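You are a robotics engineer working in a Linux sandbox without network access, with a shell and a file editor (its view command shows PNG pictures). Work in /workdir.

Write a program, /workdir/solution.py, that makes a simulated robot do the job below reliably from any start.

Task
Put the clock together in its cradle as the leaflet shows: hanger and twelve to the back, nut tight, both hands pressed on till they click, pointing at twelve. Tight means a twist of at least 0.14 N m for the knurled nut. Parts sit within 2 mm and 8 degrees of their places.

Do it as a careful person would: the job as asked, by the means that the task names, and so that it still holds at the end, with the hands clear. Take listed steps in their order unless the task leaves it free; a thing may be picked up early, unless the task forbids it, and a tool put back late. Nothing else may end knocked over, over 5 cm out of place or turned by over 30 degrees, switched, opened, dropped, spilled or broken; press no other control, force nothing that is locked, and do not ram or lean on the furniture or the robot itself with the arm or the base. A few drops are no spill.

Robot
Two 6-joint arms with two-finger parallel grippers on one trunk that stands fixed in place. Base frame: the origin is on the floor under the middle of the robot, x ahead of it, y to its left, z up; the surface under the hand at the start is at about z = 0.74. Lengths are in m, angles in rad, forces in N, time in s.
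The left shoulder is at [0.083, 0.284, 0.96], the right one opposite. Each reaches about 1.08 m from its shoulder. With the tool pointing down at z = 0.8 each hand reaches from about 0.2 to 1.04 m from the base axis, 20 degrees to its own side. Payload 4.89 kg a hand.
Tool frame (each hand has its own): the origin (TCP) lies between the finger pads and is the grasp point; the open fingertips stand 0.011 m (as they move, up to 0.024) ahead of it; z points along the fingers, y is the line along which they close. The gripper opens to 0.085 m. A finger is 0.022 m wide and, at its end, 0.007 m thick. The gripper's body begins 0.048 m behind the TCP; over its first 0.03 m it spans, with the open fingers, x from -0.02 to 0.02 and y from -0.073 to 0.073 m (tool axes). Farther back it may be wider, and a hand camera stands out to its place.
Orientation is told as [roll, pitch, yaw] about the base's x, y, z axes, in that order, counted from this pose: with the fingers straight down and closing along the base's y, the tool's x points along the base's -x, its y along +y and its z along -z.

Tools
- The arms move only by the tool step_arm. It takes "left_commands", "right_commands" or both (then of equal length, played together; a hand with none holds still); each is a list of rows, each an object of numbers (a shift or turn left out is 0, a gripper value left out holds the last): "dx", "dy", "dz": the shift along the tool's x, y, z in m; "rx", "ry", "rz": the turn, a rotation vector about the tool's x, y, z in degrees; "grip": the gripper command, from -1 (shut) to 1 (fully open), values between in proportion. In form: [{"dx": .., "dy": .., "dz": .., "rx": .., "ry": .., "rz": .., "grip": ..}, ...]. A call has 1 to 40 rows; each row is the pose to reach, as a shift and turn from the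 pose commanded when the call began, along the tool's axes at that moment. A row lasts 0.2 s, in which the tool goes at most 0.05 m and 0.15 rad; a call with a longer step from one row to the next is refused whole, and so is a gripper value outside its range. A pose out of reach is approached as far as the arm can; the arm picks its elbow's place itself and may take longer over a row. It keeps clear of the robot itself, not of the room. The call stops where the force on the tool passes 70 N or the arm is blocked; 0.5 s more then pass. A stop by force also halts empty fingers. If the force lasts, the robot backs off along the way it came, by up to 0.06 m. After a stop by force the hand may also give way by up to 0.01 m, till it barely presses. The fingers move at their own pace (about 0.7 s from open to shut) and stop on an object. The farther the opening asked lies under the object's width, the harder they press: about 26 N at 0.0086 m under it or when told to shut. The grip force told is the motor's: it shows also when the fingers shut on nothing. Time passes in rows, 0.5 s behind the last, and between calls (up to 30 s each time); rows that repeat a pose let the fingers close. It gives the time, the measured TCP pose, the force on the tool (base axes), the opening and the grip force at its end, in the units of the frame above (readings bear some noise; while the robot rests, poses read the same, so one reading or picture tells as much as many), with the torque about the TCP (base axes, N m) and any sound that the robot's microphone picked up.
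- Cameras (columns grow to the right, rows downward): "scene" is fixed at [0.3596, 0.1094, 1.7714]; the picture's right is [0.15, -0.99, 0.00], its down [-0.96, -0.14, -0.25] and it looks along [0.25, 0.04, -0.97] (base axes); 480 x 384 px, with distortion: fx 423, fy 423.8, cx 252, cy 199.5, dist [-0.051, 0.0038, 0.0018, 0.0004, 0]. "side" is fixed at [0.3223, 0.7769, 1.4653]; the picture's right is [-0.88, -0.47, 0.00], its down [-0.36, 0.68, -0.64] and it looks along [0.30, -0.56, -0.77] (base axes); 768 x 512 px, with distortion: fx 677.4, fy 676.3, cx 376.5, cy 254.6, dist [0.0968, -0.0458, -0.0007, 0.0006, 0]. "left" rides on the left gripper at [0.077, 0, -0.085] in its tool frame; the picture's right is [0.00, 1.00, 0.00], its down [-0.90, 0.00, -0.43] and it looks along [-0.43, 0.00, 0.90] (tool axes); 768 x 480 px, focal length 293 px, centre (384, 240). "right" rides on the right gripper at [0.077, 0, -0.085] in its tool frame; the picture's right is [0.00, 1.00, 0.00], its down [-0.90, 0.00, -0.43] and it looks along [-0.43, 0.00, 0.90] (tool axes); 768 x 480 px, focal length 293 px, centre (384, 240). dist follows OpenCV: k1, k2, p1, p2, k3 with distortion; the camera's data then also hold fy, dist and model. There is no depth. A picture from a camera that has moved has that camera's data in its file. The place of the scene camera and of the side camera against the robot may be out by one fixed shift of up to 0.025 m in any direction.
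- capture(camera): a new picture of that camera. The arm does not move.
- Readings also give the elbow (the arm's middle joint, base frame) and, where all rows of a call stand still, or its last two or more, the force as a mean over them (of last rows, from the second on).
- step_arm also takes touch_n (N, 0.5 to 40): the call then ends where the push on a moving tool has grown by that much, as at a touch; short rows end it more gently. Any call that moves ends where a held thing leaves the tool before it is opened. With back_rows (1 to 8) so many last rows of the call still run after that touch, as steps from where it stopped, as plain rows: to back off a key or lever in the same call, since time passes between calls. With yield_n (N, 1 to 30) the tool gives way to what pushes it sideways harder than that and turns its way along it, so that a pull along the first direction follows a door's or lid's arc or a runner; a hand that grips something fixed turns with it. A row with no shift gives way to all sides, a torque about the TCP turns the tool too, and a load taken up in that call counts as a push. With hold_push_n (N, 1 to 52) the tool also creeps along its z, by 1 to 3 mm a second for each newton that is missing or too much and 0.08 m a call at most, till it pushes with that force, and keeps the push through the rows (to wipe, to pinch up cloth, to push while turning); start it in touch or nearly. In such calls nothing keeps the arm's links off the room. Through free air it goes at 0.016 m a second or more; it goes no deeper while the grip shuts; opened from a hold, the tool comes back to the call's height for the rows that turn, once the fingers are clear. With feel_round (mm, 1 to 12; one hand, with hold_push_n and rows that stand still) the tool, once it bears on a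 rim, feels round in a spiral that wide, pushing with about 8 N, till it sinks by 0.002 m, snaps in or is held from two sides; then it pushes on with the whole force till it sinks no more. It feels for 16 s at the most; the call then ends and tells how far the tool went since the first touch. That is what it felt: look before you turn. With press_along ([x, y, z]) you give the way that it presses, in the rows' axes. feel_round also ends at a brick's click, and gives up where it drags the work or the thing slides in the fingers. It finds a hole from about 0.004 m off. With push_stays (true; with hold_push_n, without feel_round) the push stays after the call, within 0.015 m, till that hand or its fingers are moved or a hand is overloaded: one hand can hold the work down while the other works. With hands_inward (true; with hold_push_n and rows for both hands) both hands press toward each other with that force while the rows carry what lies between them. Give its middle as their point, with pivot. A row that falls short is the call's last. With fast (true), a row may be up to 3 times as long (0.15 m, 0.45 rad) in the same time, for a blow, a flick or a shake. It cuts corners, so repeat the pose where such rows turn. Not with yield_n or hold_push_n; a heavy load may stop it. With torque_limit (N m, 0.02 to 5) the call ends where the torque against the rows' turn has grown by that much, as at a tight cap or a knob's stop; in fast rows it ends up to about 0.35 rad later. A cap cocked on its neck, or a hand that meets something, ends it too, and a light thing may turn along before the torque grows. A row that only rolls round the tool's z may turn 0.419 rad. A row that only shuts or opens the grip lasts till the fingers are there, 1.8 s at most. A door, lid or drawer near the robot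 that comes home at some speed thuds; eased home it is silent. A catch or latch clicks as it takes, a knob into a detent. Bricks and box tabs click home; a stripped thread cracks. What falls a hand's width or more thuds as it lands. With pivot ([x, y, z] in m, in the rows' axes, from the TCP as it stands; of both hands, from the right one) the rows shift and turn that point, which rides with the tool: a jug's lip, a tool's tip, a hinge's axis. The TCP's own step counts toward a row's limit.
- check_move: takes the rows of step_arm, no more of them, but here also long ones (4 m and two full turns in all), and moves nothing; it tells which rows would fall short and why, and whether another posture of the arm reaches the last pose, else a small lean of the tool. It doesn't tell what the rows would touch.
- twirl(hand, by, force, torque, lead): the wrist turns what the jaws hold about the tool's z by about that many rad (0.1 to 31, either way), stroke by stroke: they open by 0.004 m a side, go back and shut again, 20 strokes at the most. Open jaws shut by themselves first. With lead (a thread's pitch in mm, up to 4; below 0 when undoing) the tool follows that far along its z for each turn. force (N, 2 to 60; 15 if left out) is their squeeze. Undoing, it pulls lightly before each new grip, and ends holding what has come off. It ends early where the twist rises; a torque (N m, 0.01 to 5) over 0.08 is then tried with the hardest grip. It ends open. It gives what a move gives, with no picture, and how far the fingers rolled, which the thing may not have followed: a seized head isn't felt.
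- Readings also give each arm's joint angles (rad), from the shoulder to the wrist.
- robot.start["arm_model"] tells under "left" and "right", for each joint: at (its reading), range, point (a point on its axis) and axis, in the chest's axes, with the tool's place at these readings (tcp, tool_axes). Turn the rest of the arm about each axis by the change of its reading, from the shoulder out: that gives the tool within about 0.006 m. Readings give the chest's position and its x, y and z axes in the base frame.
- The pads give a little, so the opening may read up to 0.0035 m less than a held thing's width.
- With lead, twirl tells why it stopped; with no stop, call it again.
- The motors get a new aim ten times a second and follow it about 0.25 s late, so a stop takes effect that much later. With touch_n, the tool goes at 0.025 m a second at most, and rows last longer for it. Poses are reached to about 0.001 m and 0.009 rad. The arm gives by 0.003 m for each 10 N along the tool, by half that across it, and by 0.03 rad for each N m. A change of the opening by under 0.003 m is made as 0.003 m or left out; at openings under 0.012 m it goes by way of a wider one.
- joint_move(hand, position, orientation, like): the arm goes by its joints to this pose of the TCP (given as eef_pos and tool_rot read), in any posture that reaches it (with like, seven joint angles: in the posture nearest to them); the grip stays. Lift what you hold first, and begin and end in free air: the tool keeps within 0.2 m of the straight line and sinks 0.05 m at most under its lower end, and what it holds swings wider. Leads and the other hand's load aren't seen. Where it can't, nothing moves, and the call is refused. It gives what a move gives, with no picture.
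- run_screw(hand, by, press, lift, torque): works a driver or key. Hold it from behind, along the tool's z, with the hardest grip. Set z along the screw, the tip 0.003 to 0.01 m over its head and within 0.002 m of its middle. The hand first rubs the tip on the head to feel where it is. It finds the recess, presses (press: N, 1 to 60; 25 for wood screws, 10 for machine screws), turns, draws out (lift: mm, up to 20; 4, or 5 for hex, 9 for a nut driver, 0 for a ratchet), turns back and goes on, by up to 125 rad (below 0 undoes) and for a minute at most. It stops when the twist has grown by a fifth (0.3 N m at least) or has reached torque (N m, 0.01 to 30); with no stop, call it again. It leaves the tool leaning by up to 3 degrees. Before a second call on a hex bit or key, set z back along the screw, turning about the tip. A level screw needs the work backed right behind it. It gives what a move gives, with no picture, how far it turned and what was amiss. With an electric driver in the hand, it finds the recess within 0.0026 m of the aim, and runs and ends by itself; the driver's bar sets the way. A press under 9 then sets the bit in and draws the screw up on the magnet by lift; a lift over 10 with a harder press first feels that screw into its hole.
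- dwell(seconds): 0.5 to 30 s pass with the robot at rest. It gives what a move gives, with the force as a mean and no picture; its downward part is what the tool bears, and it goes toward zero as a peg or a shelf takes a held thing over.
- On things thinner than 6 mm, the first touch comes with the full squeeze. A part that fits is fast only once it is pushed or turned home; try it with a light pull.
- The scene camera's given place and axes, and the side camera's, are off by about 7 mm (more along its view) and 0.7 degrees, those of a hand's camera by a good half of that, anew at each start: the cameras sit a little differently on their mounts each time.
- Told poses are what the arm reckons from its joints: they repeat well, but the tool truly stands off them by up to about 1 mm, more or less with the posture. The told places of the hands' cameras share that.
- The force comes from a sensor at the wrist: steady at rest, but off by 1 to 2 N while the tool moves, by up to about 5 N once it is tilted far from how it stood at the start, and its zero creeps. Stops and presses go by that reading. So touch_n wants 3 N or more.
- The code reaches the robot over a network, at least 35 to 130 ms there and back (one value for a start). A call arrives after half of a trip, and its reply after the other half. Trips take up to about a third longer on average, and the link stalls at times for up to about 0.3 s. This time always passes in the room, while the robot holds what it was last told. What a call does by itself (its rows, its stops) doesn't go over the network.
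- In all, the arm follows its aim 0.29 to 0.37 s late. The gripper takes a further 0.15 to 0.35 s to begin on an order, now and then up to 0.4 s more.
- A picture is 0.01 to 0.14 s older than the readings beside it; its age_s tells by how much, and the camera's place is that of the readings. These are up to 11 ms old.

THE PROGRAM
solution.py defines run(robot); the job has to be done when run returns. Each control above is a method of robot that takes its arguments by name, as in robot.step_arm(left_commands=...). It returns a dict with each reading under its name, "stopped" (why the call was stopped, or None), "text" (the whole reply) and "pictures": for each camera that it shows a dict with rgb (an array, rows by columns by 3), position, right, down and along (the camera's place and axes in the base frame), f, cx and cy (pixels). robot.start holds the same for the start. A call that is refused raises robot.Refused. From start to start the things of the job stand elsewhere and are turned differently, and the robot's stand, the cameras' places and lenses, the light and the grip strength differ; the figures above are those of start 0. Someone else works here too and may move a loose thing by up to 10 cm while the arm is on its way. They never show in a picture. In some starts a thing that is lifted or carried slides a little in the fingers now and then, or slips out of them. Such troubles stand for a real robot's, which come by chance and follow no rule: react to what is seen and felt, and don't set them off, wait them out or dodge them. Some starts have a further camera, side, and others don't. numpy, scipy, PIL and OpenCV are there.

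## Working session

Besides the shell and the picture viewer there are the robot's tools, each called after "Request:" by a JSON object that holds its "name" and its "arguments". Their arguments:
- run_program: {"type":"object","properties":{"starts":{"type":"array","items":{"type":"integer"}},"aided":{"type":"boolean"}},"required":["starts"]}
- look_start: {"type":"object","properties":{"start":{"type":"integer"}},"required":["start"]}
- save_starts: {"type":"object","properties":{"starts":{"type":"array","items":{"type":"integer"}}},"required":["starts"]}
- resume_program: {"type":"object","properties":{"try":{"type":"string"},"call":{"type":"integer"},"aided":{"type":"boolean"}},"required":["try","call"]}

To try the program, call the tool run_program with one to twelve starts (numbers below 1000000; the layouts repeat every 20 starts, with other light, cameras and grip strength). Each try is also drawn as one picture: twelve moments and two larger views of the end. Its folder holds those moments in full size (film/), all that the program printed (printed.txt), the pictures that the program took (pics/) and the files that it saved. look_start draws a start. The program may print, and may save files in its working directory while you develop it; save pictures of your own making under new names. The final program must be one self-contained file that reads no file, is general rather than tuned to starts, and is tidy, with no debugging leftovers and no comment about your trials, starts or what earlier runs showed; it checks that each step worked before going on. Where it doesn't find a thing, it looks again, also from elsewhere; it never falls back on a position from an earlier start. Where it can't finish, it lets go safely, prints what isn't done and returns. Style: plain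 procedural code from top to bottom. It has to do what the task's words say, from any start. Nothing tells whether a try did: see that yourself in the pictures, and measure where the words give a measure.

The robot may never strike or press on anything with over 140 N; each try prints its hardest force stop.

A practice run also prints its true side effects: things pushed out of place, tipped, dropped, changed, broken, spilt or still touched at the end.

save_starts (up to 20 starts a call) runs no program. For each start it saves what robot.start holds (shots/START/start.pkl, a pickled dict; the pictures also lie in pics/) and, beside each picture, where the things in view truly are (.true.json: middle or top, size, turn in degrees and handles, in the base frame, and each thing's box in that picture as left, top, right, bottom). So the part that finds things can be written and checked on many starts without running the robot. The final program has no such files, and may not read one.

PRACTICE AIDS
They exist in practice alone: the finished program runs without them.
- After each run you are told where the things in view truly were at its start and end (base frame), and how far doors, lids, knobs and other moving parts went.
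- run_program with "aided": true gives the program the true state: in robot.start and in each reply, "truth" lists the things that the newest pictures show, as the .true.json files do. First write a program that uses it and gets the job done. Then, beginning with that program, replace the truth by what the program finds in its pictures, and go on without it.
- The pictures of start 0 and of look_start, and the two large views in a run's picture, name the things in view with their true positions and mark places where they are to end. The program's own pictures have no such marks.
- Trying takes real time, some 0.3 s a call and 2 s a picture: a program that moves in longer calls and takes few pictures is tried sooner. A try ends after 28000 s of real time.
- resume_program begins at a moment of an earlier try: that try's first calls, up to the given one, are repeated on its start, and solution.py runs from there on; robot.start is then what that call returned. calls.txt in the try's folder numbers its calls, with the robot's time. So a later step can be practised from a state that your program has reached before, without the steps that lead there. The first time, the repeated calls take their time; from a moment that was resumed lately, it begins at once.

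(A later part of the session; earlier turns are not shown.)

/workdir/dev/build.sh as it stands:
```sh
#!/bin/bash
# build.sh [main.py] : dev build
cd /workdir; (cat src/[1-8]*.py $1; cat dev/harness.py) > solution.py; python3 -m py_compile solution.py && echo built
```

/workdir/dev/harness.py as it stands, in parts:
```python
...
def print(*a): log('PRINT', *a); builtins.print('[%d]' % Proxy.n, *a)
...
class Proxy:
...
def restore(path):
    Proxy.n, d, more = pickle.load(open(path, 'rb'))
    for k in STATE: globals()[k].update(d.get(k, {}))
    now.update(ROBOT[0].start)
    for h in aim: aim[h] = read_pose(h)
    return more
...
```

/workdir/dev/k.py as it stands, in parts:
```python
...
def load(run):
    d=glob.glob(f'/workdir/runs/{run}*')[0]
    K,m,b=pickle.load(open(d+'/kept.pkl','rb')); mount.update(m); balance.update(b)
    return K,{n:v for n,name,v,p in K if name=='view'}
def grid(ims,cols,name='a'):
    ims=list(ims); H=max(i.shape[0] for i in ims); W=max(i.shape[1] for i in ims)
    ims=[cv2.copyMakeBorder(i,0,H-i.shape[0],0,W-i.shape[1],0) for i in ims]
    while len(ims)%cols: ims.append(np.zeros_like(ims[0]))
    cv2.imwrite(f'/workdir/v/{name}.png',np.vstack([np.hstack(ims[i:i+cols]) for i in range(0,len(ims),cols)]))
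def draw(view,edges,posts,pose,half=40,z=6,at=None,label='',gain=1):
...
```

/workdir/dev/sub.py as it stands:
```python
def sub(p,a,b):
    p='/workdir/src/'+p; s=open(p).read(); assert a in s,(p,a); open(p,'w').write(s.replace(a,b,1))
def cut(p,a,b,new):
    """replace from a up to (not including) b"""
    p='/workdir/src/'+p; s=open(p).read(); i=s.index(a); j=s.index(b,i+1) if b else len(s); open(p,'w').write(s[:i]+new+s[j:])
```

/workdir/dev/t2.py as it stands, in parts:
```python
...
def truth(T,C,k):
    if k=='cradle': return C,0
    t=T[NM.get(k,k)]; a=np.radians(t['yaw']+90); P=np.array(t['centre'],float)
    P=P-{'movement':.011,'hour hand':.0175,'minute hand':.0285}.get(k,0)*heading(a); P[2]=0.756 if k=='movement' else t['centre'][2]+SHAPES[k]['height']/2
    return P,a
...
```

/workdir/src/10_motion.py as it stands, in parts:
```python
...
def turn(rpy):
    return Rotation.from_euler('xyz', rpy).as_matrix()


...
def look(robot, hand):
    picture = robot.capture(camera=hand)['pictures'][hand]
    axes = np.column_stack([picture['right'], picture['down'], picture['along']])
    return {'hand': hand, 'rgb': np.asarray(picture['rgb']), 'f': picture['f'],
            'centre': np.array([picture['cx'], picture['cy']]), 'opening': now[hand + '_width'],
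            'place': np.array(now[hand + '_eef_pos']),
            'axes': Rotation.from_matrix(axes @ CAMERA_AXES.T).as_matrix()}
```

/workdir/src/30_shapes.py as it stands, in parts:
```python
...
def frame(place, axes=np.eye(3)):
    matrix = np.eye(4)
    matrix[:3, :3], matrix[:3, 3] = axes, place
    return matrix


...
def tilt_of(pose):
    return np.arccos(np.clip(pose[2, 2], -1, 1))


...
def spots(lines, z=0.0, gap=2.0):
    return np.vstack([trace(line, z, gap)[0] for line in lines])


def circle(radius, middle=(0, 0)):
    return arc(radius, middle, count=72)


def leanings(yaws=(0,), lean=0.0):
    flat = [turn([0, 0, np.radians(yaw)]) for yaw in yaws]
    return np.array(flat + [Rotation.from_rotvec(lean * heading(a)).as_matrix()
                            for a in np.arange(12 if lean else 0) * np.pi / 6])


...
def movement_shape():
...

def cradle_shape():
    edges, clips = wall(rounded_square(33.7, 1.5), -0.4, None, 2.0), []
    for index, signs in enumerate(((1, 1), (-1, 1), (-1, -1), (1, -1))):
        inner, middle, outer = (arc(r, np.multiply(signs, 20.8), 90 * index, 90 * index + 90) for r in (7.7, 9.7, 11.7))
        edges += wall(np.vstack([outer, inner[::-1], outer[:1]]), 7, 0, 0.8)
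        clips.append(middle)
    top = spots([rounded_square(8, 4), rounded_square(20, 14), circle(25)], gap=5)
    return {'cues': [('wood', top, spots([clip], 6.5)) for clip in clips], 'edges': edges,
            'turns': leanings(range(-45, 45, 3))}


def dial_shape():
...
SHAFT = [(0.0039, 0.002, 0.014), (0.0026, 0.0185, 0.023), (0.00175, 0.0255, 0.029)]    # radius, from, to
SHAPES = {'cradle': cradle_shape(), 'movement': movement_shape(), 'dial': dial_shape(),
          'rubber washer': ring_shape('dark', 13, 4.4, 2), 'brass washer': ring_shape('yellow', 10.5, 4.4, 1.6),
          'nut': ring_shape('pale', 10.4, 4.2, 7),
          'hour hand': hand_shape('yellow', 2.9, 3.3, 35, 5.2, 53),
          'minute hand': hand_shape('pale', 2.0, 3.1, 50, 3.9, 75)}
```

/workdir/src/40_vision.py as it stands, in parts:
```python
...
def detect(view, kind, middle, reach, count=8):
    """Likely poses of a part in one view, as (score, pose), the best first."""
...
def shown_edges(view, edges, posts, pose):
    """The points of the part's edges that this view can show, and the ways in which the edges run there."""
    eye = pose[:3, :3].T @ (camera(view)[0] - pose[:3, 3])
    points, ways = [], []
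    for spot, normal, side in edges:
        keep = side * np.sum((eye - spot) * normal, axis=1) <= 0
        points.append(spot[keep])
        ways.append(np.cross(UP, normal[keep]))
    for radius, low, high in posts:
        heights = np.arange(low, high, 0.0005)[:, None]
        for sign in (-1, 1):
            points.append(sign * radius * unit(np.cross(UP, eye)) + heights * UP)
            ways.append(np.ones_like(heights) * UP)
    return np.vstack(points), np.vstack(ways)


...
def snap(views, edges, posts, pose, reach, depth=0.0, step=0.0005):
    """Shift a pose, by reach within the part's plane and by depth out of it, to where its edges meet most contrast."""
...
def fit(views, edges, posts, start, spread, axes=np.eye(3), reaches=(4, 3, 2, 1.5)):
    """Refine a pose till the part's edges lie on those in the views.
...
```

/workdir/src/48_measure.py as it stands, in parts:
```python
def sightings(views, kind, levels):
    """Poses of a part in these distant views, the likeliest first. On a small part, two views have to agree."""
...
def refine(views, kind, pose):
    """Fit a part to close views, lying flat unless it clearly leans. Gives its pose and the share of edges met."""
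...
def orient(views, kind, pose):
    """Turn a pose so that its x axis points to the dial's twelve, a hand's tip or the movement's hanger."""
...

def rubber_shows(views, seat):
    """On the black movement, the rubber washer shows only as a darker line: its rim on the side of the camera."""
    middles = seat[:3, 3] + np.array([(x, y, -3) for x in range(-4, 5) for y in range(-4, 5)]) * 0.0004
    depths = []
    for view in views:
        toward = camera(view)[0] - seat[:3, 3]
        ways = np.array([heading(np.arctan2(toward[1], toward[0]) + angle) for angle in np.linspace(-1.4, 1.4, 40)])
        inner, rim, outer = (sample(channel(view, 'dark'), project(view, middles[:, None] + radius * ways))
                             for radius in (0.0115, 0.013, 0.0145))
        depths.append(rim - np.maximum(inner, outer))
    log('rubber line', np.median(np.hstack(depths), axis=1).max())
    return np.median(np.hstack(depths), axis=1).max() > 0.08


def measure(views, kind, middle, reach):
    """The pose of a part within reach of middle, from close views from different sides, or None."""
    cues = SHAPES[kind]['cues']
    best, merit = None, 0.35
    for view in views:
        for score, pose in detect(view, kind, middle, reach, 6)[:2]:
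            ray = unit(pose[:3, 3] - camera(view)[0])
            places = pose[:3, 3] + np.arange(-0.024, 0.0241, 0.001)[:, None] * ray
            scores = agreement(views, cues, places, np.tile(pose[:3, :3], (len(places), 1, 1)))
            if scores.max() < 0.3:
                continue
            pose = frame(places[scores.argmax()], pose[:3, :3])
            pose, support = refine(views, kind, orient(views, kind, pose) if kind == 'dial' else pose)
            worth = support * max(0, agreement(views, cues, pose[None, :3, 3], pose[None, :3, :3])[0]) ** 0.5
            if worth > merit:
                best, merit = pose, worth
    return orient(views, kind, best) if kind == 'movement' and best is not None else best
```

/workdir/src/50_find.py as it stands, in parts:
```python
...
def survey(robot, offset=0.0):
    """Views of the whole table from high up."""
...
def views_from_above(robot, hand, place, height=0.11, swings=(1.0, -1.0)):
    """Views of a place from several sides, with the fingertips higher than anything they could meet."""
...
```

View /workdir/runs/047_start35/film.png

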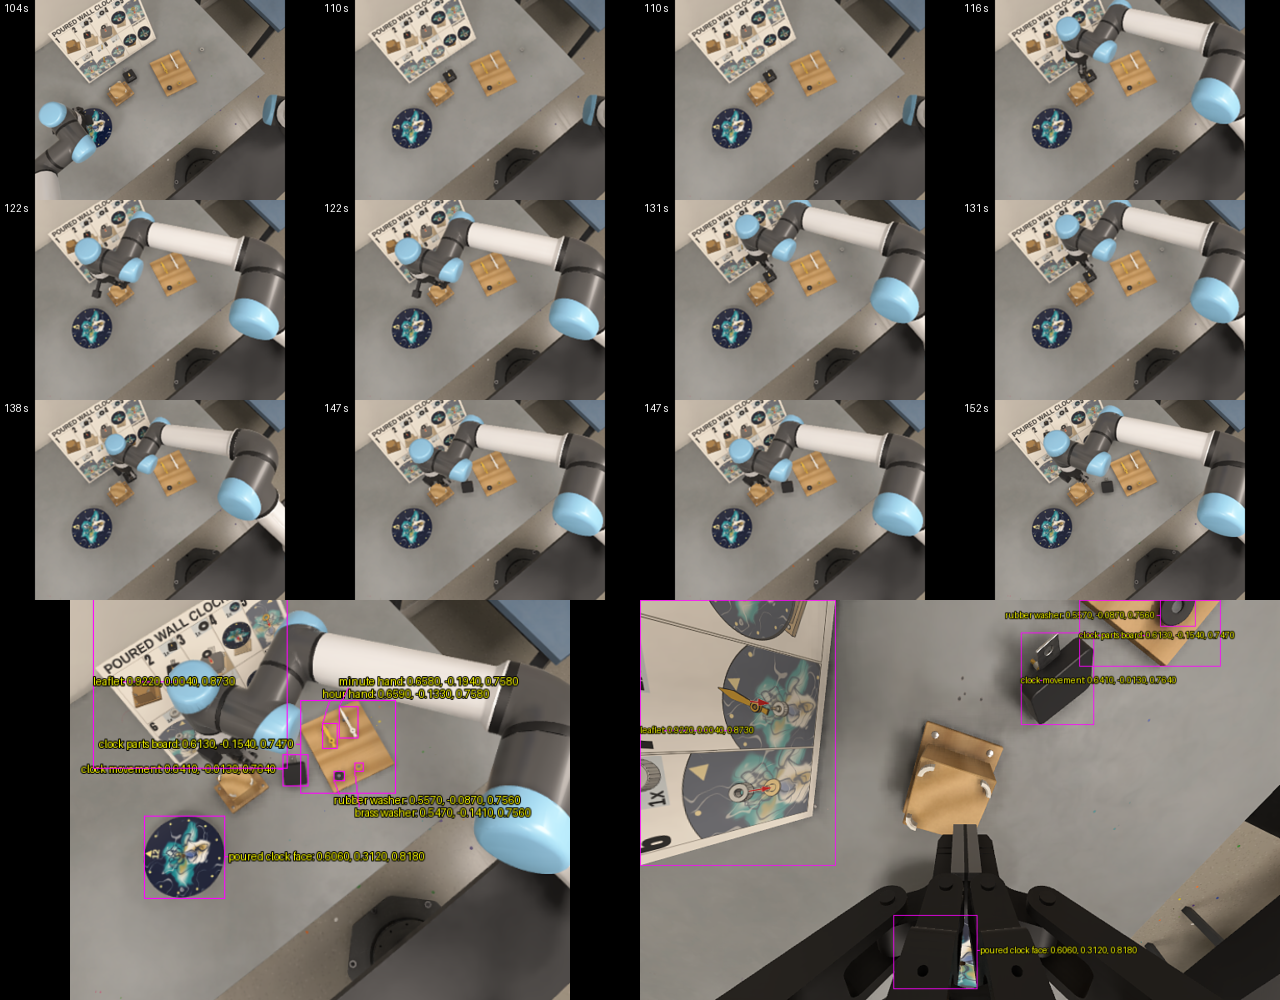

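```bash
cd /workdir; cp -r src dev/src_v1; cat > dev/e.py <<'E'
from sub import *
# shapes
sub('30_shapes.py',"""def cradle_shape():""",'''def fallen_shape():
    """The movement on its side or face down, in its own axes but with -x the way up. It is gripped at its upper edge."""
    return {'cues': [('dark', spots([circle(3), circle(8)]), spots([circle(48), circle(54)], gap=6))],
            'edges': movement_shape()['edges'], 'posts': SHAFT, 'turns': leanings(), 'height': 0.056,
            'handle': frame([-0.028, 0.0, -0.008], turn([0, -np.pi / 2, 0]))}


def cradle_shape():''')
sub('30_shapes.py',"'movement': movement_shape(), 'dial': dial_shape(),","'movement': movement_shape(), 'fallen movement': fallen_shape(), 'dial': dial_shape(),")
sub('40_vision.py',"keep = side * np.sum((eye - spot) * normal, axis=1) <= 0","keep = side * eye[2] * np.sum((eye - spot) * normal, axis=1) <= 0")
sub('48_measure.py',"def rubber_shows",'''def fit_fallen(views, middle):
    """Fit the movement about its middle, standing on a side or resting on its pin, whichever way it may point."""
    edges = SHAPES['fallen movement']['edges']
    fits = []
    for axes in (turn(np.radians([0, tilt, yaw])) for tilt in (90, 131) for yaw in range(0, 360, 12)):
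        start = snap(views, edges, SHAFT, frame(middle + 0.008 * axes[:, 2], axes), 0.0061, 0.0061, 0.0015)
        fits.append(fit(views, edges, SHAFT, start, [0.003] * 3 + [0.05, 0.05, 0.1]))
    return max(fits, key=lambda found: found[1])


def rubber_shows''')
sub('48_measure.py',"""            pose = frame(places[scores.argmax()], pose[:3, :3])
            pose, support = refine(views, kind, orient(views, kind, pose) if kind == 'dial' else pose)
""","""            pose = frame(places[scores.argmax()], pose[:3, :3])
            if kind == 'fallen movement':
                pose, support = fit_fallen(views, pose[:3, 3])
            else:
                pose, support = refine(views, kind, orient(views, kind, pose) if kind == 'dial' else pose)
""")
sub('48_measure.py',"for score, pose in detect(view, kind, middle, reach, 6)[:2]:","for _, pose in detect(view, kind, middle, reach, 6)[:2]:")
E
python3 dev/e.py; cat > dev/r2.py <<'E'
def main(robot):
    restore('/workdir/runs/042_start35/cp_movement.pkl'); Proxy.n = 92
    look(robot, 'right'); c = np.array(Proxy.truth['movement']['centre'])
    for off in ([0, 0, 0], [0.03, 0.05, 0]):
        views_from_above(robot, 'right', np.r_[c[:2], 0.766] + off)
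    survey(robot, 0.05)
E
dev/build.sh dev/r2.py; tail -2 runs/045_start35/calls.txt runs/047_start35/calls.txt runs/048_start35/calls.txt
```

```text
builttail: option used in invalid context -- 2
```

```bash
cd /workdir; for r in 045_start35 047_start35 048_start35; do tail -n 1 runs/$r/calls.txt; done; grep -n "^12[0-9] " runs/044_start63/calls.txt | head -3
```

```text
92 153.1 s step_arm
91 151.5 s step_arm
91 151.2 s step_arm
120:120 195.7 s step_arm
121:121 197.1 s step_arm
122:122 198.7 s step_arm
```

Request:
{"name": "resume_program", "arguments": {"try": "045_start35", "call": 92, "aided": true}}

```text
start 35: the program ran to its end; ended at 191 s after 25 calls; force stops 0; side effects: none; picture: runs/050_start35/film.png
truly, at the start (base frame, m): clock movement middle [0.743, 0.03, 0.763], turned -95.0 degrees; rubber washer middle [0.557, -0.087, 0.756], turned -101.0 degrees; poured clock face middle [0.606, 0.312, 0.818], turned -41.0 degrees; brass washer middle [0.547, -0.141, 0.756], turned -101.0 degrees; knurled nut middle [0.622, -0.355, 0.744], turned 87.0 degrees; hour hand middle [0.659, -0.133, 0.758], turned -101.0 degrees; minute hand middle [0.658, -0.194, 0.758], turned -101.0 degrees; dial rest middle [0.606, 0.312, 0.777], turned -69.0 degrees; clock parts board middle [0.613, -0.154, 0.747], turned -101.0 degrees
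truly, at the end (base frame, m): clock movement middle [0.649, -0.051, 0.756], turned 0.0 degrees; rubber washer middle [0.557, -0.087, 0.756], turned -101.0 degrees; poured clock face middle [0.606, 0.312, 0.818], turned -41.0 degrees; brass washer middle [0.547, -0.141, 0.756], turned -101.0 degrees; knurled nut middle [0.622, -0.355, 0.744], turned 87.0 degrees; hour hand middle [0.659, -0.133, 0.758], turned -101.0 degrees; minute hand middle [0.658, -0.194, 0.758], turned -101.0 degrees; clock parts board middle [0.613, -0.154, 0.747], turned -101.0 degrees; dial rest middle [0.606, 0.312, 0.777], turned -69.0 degrees
```

Request:
{"name": "resume_program", "arguments": {"try": "047_start35", "call": 91, "aided": true}}

```text
start 35: the program ran to its end; ended at 189 s after 25 calls; force stops 0; side effects: none; picture: runs/051_start35/film.png
truly, at the start (base frame, m): clock movement middle [0.743, 0.03, 0.763], turned -95.0 degrees; rubber washer middle [0.557, -0.087, 0.756], turned -101.0 degrees; poured clock face middle [0.606, 0.312, 0.818], turned -41.0 degrees; brass washer middle [0.547, -0.141, 0.756], turned -101.0 degrees; knurled nut middle [0.622, -0.355, 0.744], turned 87.0 degrees; hour hand middle [0.659, -0.133, 0.758], turned -101.0 degrees; minute hand middle [0.658, -0.194, 0.758], turned -101.0 degrees; dial rest middle [0.606, 0.312, 0.777], turned -69.0 degrees; clock parts board middle [0.613, -0.154, 0.747], turned -101.0 degrees
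truly, at the end (base frame, m): clock movement middle [0.641, -0.013, 0.764], turned 59.0 degrees; rubber washer middle [0.557, -0.087, 0.756], turned -101.0 degrees; poured clock face middle [0.606, 0.312, 0.818], turned -41.0 degrees; brass washer middle [0.547, -0.141, 0.756], turned -101.0 degrees; knurled nut middle [0.622, -0.355, 0.744], turned 87.0 degrees; hour hand middle [0.659, -0.133, 0.758], turned -101.0 degrees; minute hand middle [0.658, -0.194, 0.758], turned -101.0 degrees; clock parts board middle [0.613, -0.154, 0.747], turned -101.0 degrees; dial rest middle [0.606, 0.312, 0.777], turned -69.0 degrees
```

Request:
{"name": "resume_program", "arguments": {"try": "048_start35", "call": 91, "aided": true}}

```text
start 35: the program ran to its end; ended at 190 s after 26 calls; force stops 0; side effects: none; picture: runs/052_start35/film.png
truly, at the start (base frame, m): clock movement middle [0.743, 0.03, 0.763], turned -95.0 degrees; rubber washer middle [0.557, -0.087, 0.756], turned -101.0 degrees; poured clock face middle [0.606, 0.312, 0.818], turned -41.0 degrees; brass washer middle [0.547, -0.141, 0.756], turned -101.0 degrees; knurled nut middle [0.622, -0.355, 0.744], turned 87.0 degrees; hour hand middle [0.659, -0.133, 0.758], turned -101.0 degrees; minute hand middle [0.658, -0.194, 0.758], turned -101.0 degrees; dial rest middle [0.606, 0.312, 0.777], turned -69.0 degrees; clock parts board middle [0.613, -0.154, 0.747], turned -101.0 degrees
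truly, at the end (base frame, m): clock movement middle [0.747, -0.055, 0.764], turned 85.0 degrees; rubber washer middle [0.557, -0.087, 0.756], turned -101.0 degrees; poured clock face middle [0.606, 0.312, 0.818], turned -41.0 degrees; brass washer middle [0.547, -0.141, 0.756], turned -101.0 degrees; knurled nut middle [0.622, -0.355, 0.744], turned 87.0 degrees; hour hand middle [0.659, -0.133, 0.758], turned -101.0 degrees; minute hand middle [0.658, -0.194, 0.758], turned -101.0 degrees; clock parts board middle [0.613, -0.154, 0.747], turned -101.0 degrees; dial rest middle [0.606, 0.312, 0.777], turned -69.0 degrees
```

```bash
cd /workdir; cat > dev/t24.py <<'E'
from k import *
import time
ims=[]; kind='fallen movement'
for run in ('050','051','052','044_start63'):
    K,V=load(run); ns=sorted(V)
    if run=='044_start63':
        ns=[n for n in ns if n>120]; c=np.array([.684,-.018,.768])
        near=[n for n in ns if V[n]['place'][2]<.95 and np.linalg.norm(V[n]['place'][:2]-c[:2])<.11]; pairs=[near[3:5]]; sv=[n for n in ns if V[n]['place'][2]>1.0][:8]
    else:
        c=np.array(V[ns[0]]['truth']['movement']['centre']); pairs=[ns[1:3],ns[3:5]]; sv=ns[5:]
    S=sightings([V[n] for n in sv],kind,[0.766]); print(run,'survey',[np.round((p[:3,3]-c)*1000)[:2] for p in S[:5]])
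    for pr in pairs:
        vs=[V[n] for n in pr]; t=time.time()
        up=measure(vs,'movement',np.r_[vs[0]['place'][:2],.757],0.125)
        p=measure(vs,kind,np.r_[vs[0]['place'][:2],.766],0.125)
        print(' ',pr,'upright',up is not None, None if p is None else ((p[:3,3]-c)*1000,np.degrees(tilt_of(p)),[round(fit([v],SHAPES[kind]['edges'],SHAFT,p,[1e-4]*6,reaches=(1.5,))[1],2) for v in vs]),'%.0fs'%(time.time()-t))
        if p is not None and pr is pairs[0]: ims+=[draw(v,SHAPES[kind]['edges'],SHAFT,p,85,2,gain=1.6) for v in vs]
grid(ims,4)
E
python3 dev/t24.py
```

```text
050 survey [array([-5.,  8.]), array([-93., -41.]), array([ 142., -512.]), array([-86., 325.]), array([242., -28.])]
  [95, 97] upright False (array([-4.72, 10.71,  4.68]), np.float64(129.9164214345218), [np.float64(0.52), np.float64(0.6)]) 6s
  [99, 101] upright False (array([-4.87, 10.47,  4.44]), np.float64(130.35240011465757), [np.float64(0.59), np.float64(0.55)]) 6s
051 survey [array([-10.,  13.]), array([-81., -83.]), array([-86., -69.]), array([ 44., 365.]), array([250., -66.])]
  [95, 97] upright False (array([-10.8 ,   7.04,  -3.49]), np.float64(130.00318096627123), [np.float64(0.58), np.float64(0.54)]) 6s
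  [99, 101] upright False (array([-11.05,   6.97,  -3.91]), np.float64(130.35056826248348), [np.float64(0.5), np.float64(0.54)]) 5s
052 survey [array([-16.,  -9.]), array([-189.,  -34.]), array([-116.,  294.]), array([-64., 408.]), array([144., -23.])]
  [95, 97] upright False None 5s
  [99, 101] upright False (array([-12.5 ,   1.03,  -3.78]), np.float64(130.34719790928668), [np.float64(0.51), np.float64(0.56)]) 5s
044_start63 survey [array([-3., 24.]), array([  12., -189.]), array([  11., -203.]), array([-29., 278.]), array([-41., 304.])]
  [130, 132] upright False (array([-10.6 ,   6.98,  -0.12]), np.float64(89.54199785726063), [np.float64(0.65), np.float64(0.74)]) 6s
```

View /workdir/v/a.png

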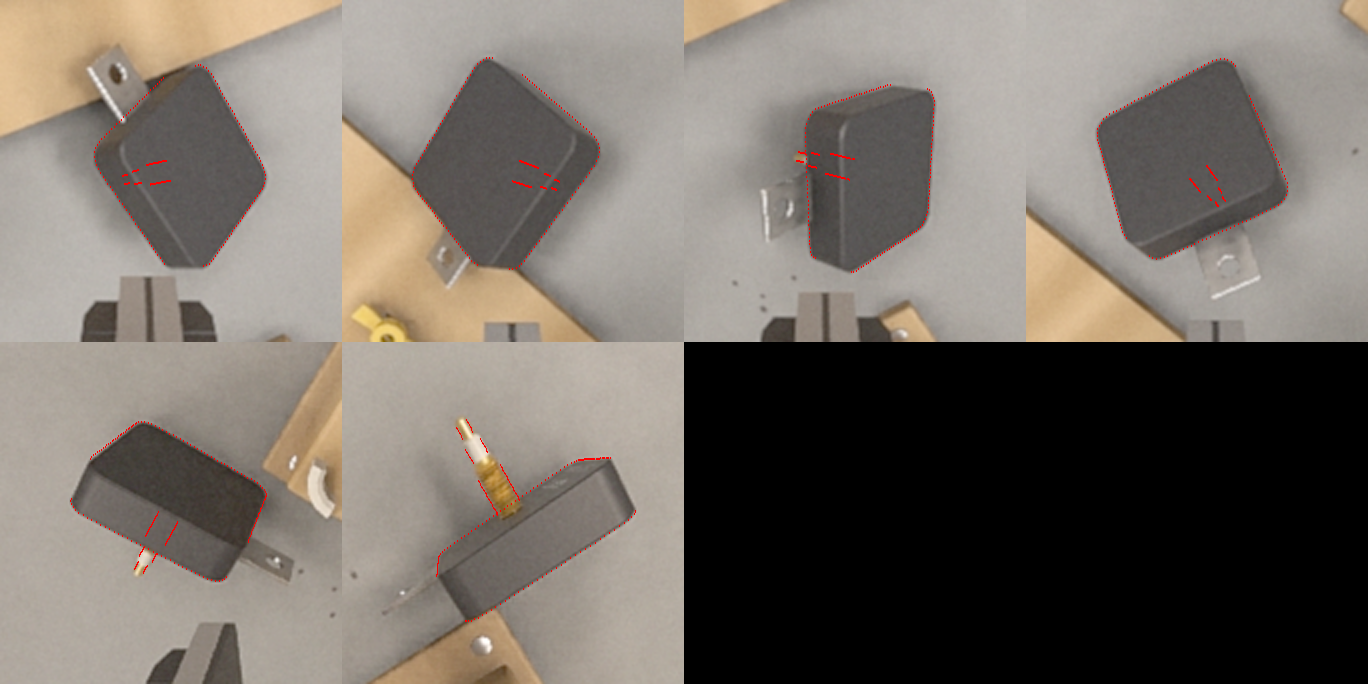

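```bash
cd /workdir; cat > dev/e.py <<'E'
from sub import *
cut('48_measure.py',"""            pose = frame(places[scores.argmax()], pose[:3, :3])
            if kind""","            worth =","""            if kind == 'fallen movement':
                pose, support = fit_fallen(views, pose[:3, 3])
            else:
                pose = frame(places[scores.argmax()], pose[:3, :3])
                pose, support = refine(views, kind, orient(views, kind, pose) if kind == 'dial' else pose)
""")
sub('48_measure.py',"frame(middle + 0.008 * axes[:, 2], axes), 0.0061, 0.0061, 0.0015)","frame(middle + 0.008 * axes[:, 2], axes), 0.0081, 0.0081, 0.0016)")
E
python3 dev/e.py; python3 dev/t24.py | grep -v survey | cut -c1-170
```

```text
  [95, 97] upright False (array([-4.72, 10.71,  4.69]), np.float64(129.9195200919728), [np.float64(0.52), np.float64(0.6)]) 8s
  [99, 101] upright False (array([-4.86, 10.48,  4.46]), np.float64(130.35647754469403), [np.float64(0.59), np.float64(0.55)]) 7s
  [95, 97] upright False (array([-10.8 ,   7.04,  -3.51]), np.float64(130.00801811448866), [np.float64(0.58), np.float64(0.53)]) 8s
  [99, 101] upright False (array([-11.05,   6.96,  -3.94]), np.float64(130.38000950228698), [np.float64(0.5), np.float64(0.54)]) 7s
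  [95, 97] upright False (array([-12.5 ,   0.99,  -2.83]), np.float64(129.5274122794933), [np.float64(0.5), np.float64(0.5)]) 6s
  [99, 101] upright False (array([-12.5 ,   1.04,  -3.73]), np.float64(130.31101036852945), [np.float64(0.52), np.float64(0.56)]) 7s
  [130, 132] upright False (array([-10.3 ,   7.1 ,   0.08]), np.float64(89.53526704530358), [np.float64(0.62), np.float64(0.67)]) 8s
```

```bash
cd /workdir; ls; wc -l src/*; cat dev/build.sh
```

```text
__pycache__
dev
pics
runs
shots
solution.py
src
start0
v
    5 src/00_head.txt
  178 src/10_motion.py
   55 src/20_camera.py
  141 src/30_shapes.py
  167 src/40_vision.py
   31 src/45_calibrate.py
  102 src/48_measure.py
  120 src/50_find.py
  306 src/60_handle.py
  159 src/70_dial.py
  226 src/80_steps.py
 1490 total
#!/bin/bash
# build.sh [main.py] : dev build
cd /workdir; (cat src/[1-8]*.py $1; cat dev/harness.py) > solution.py; python3 -m py_compile solution.py && echo built
```

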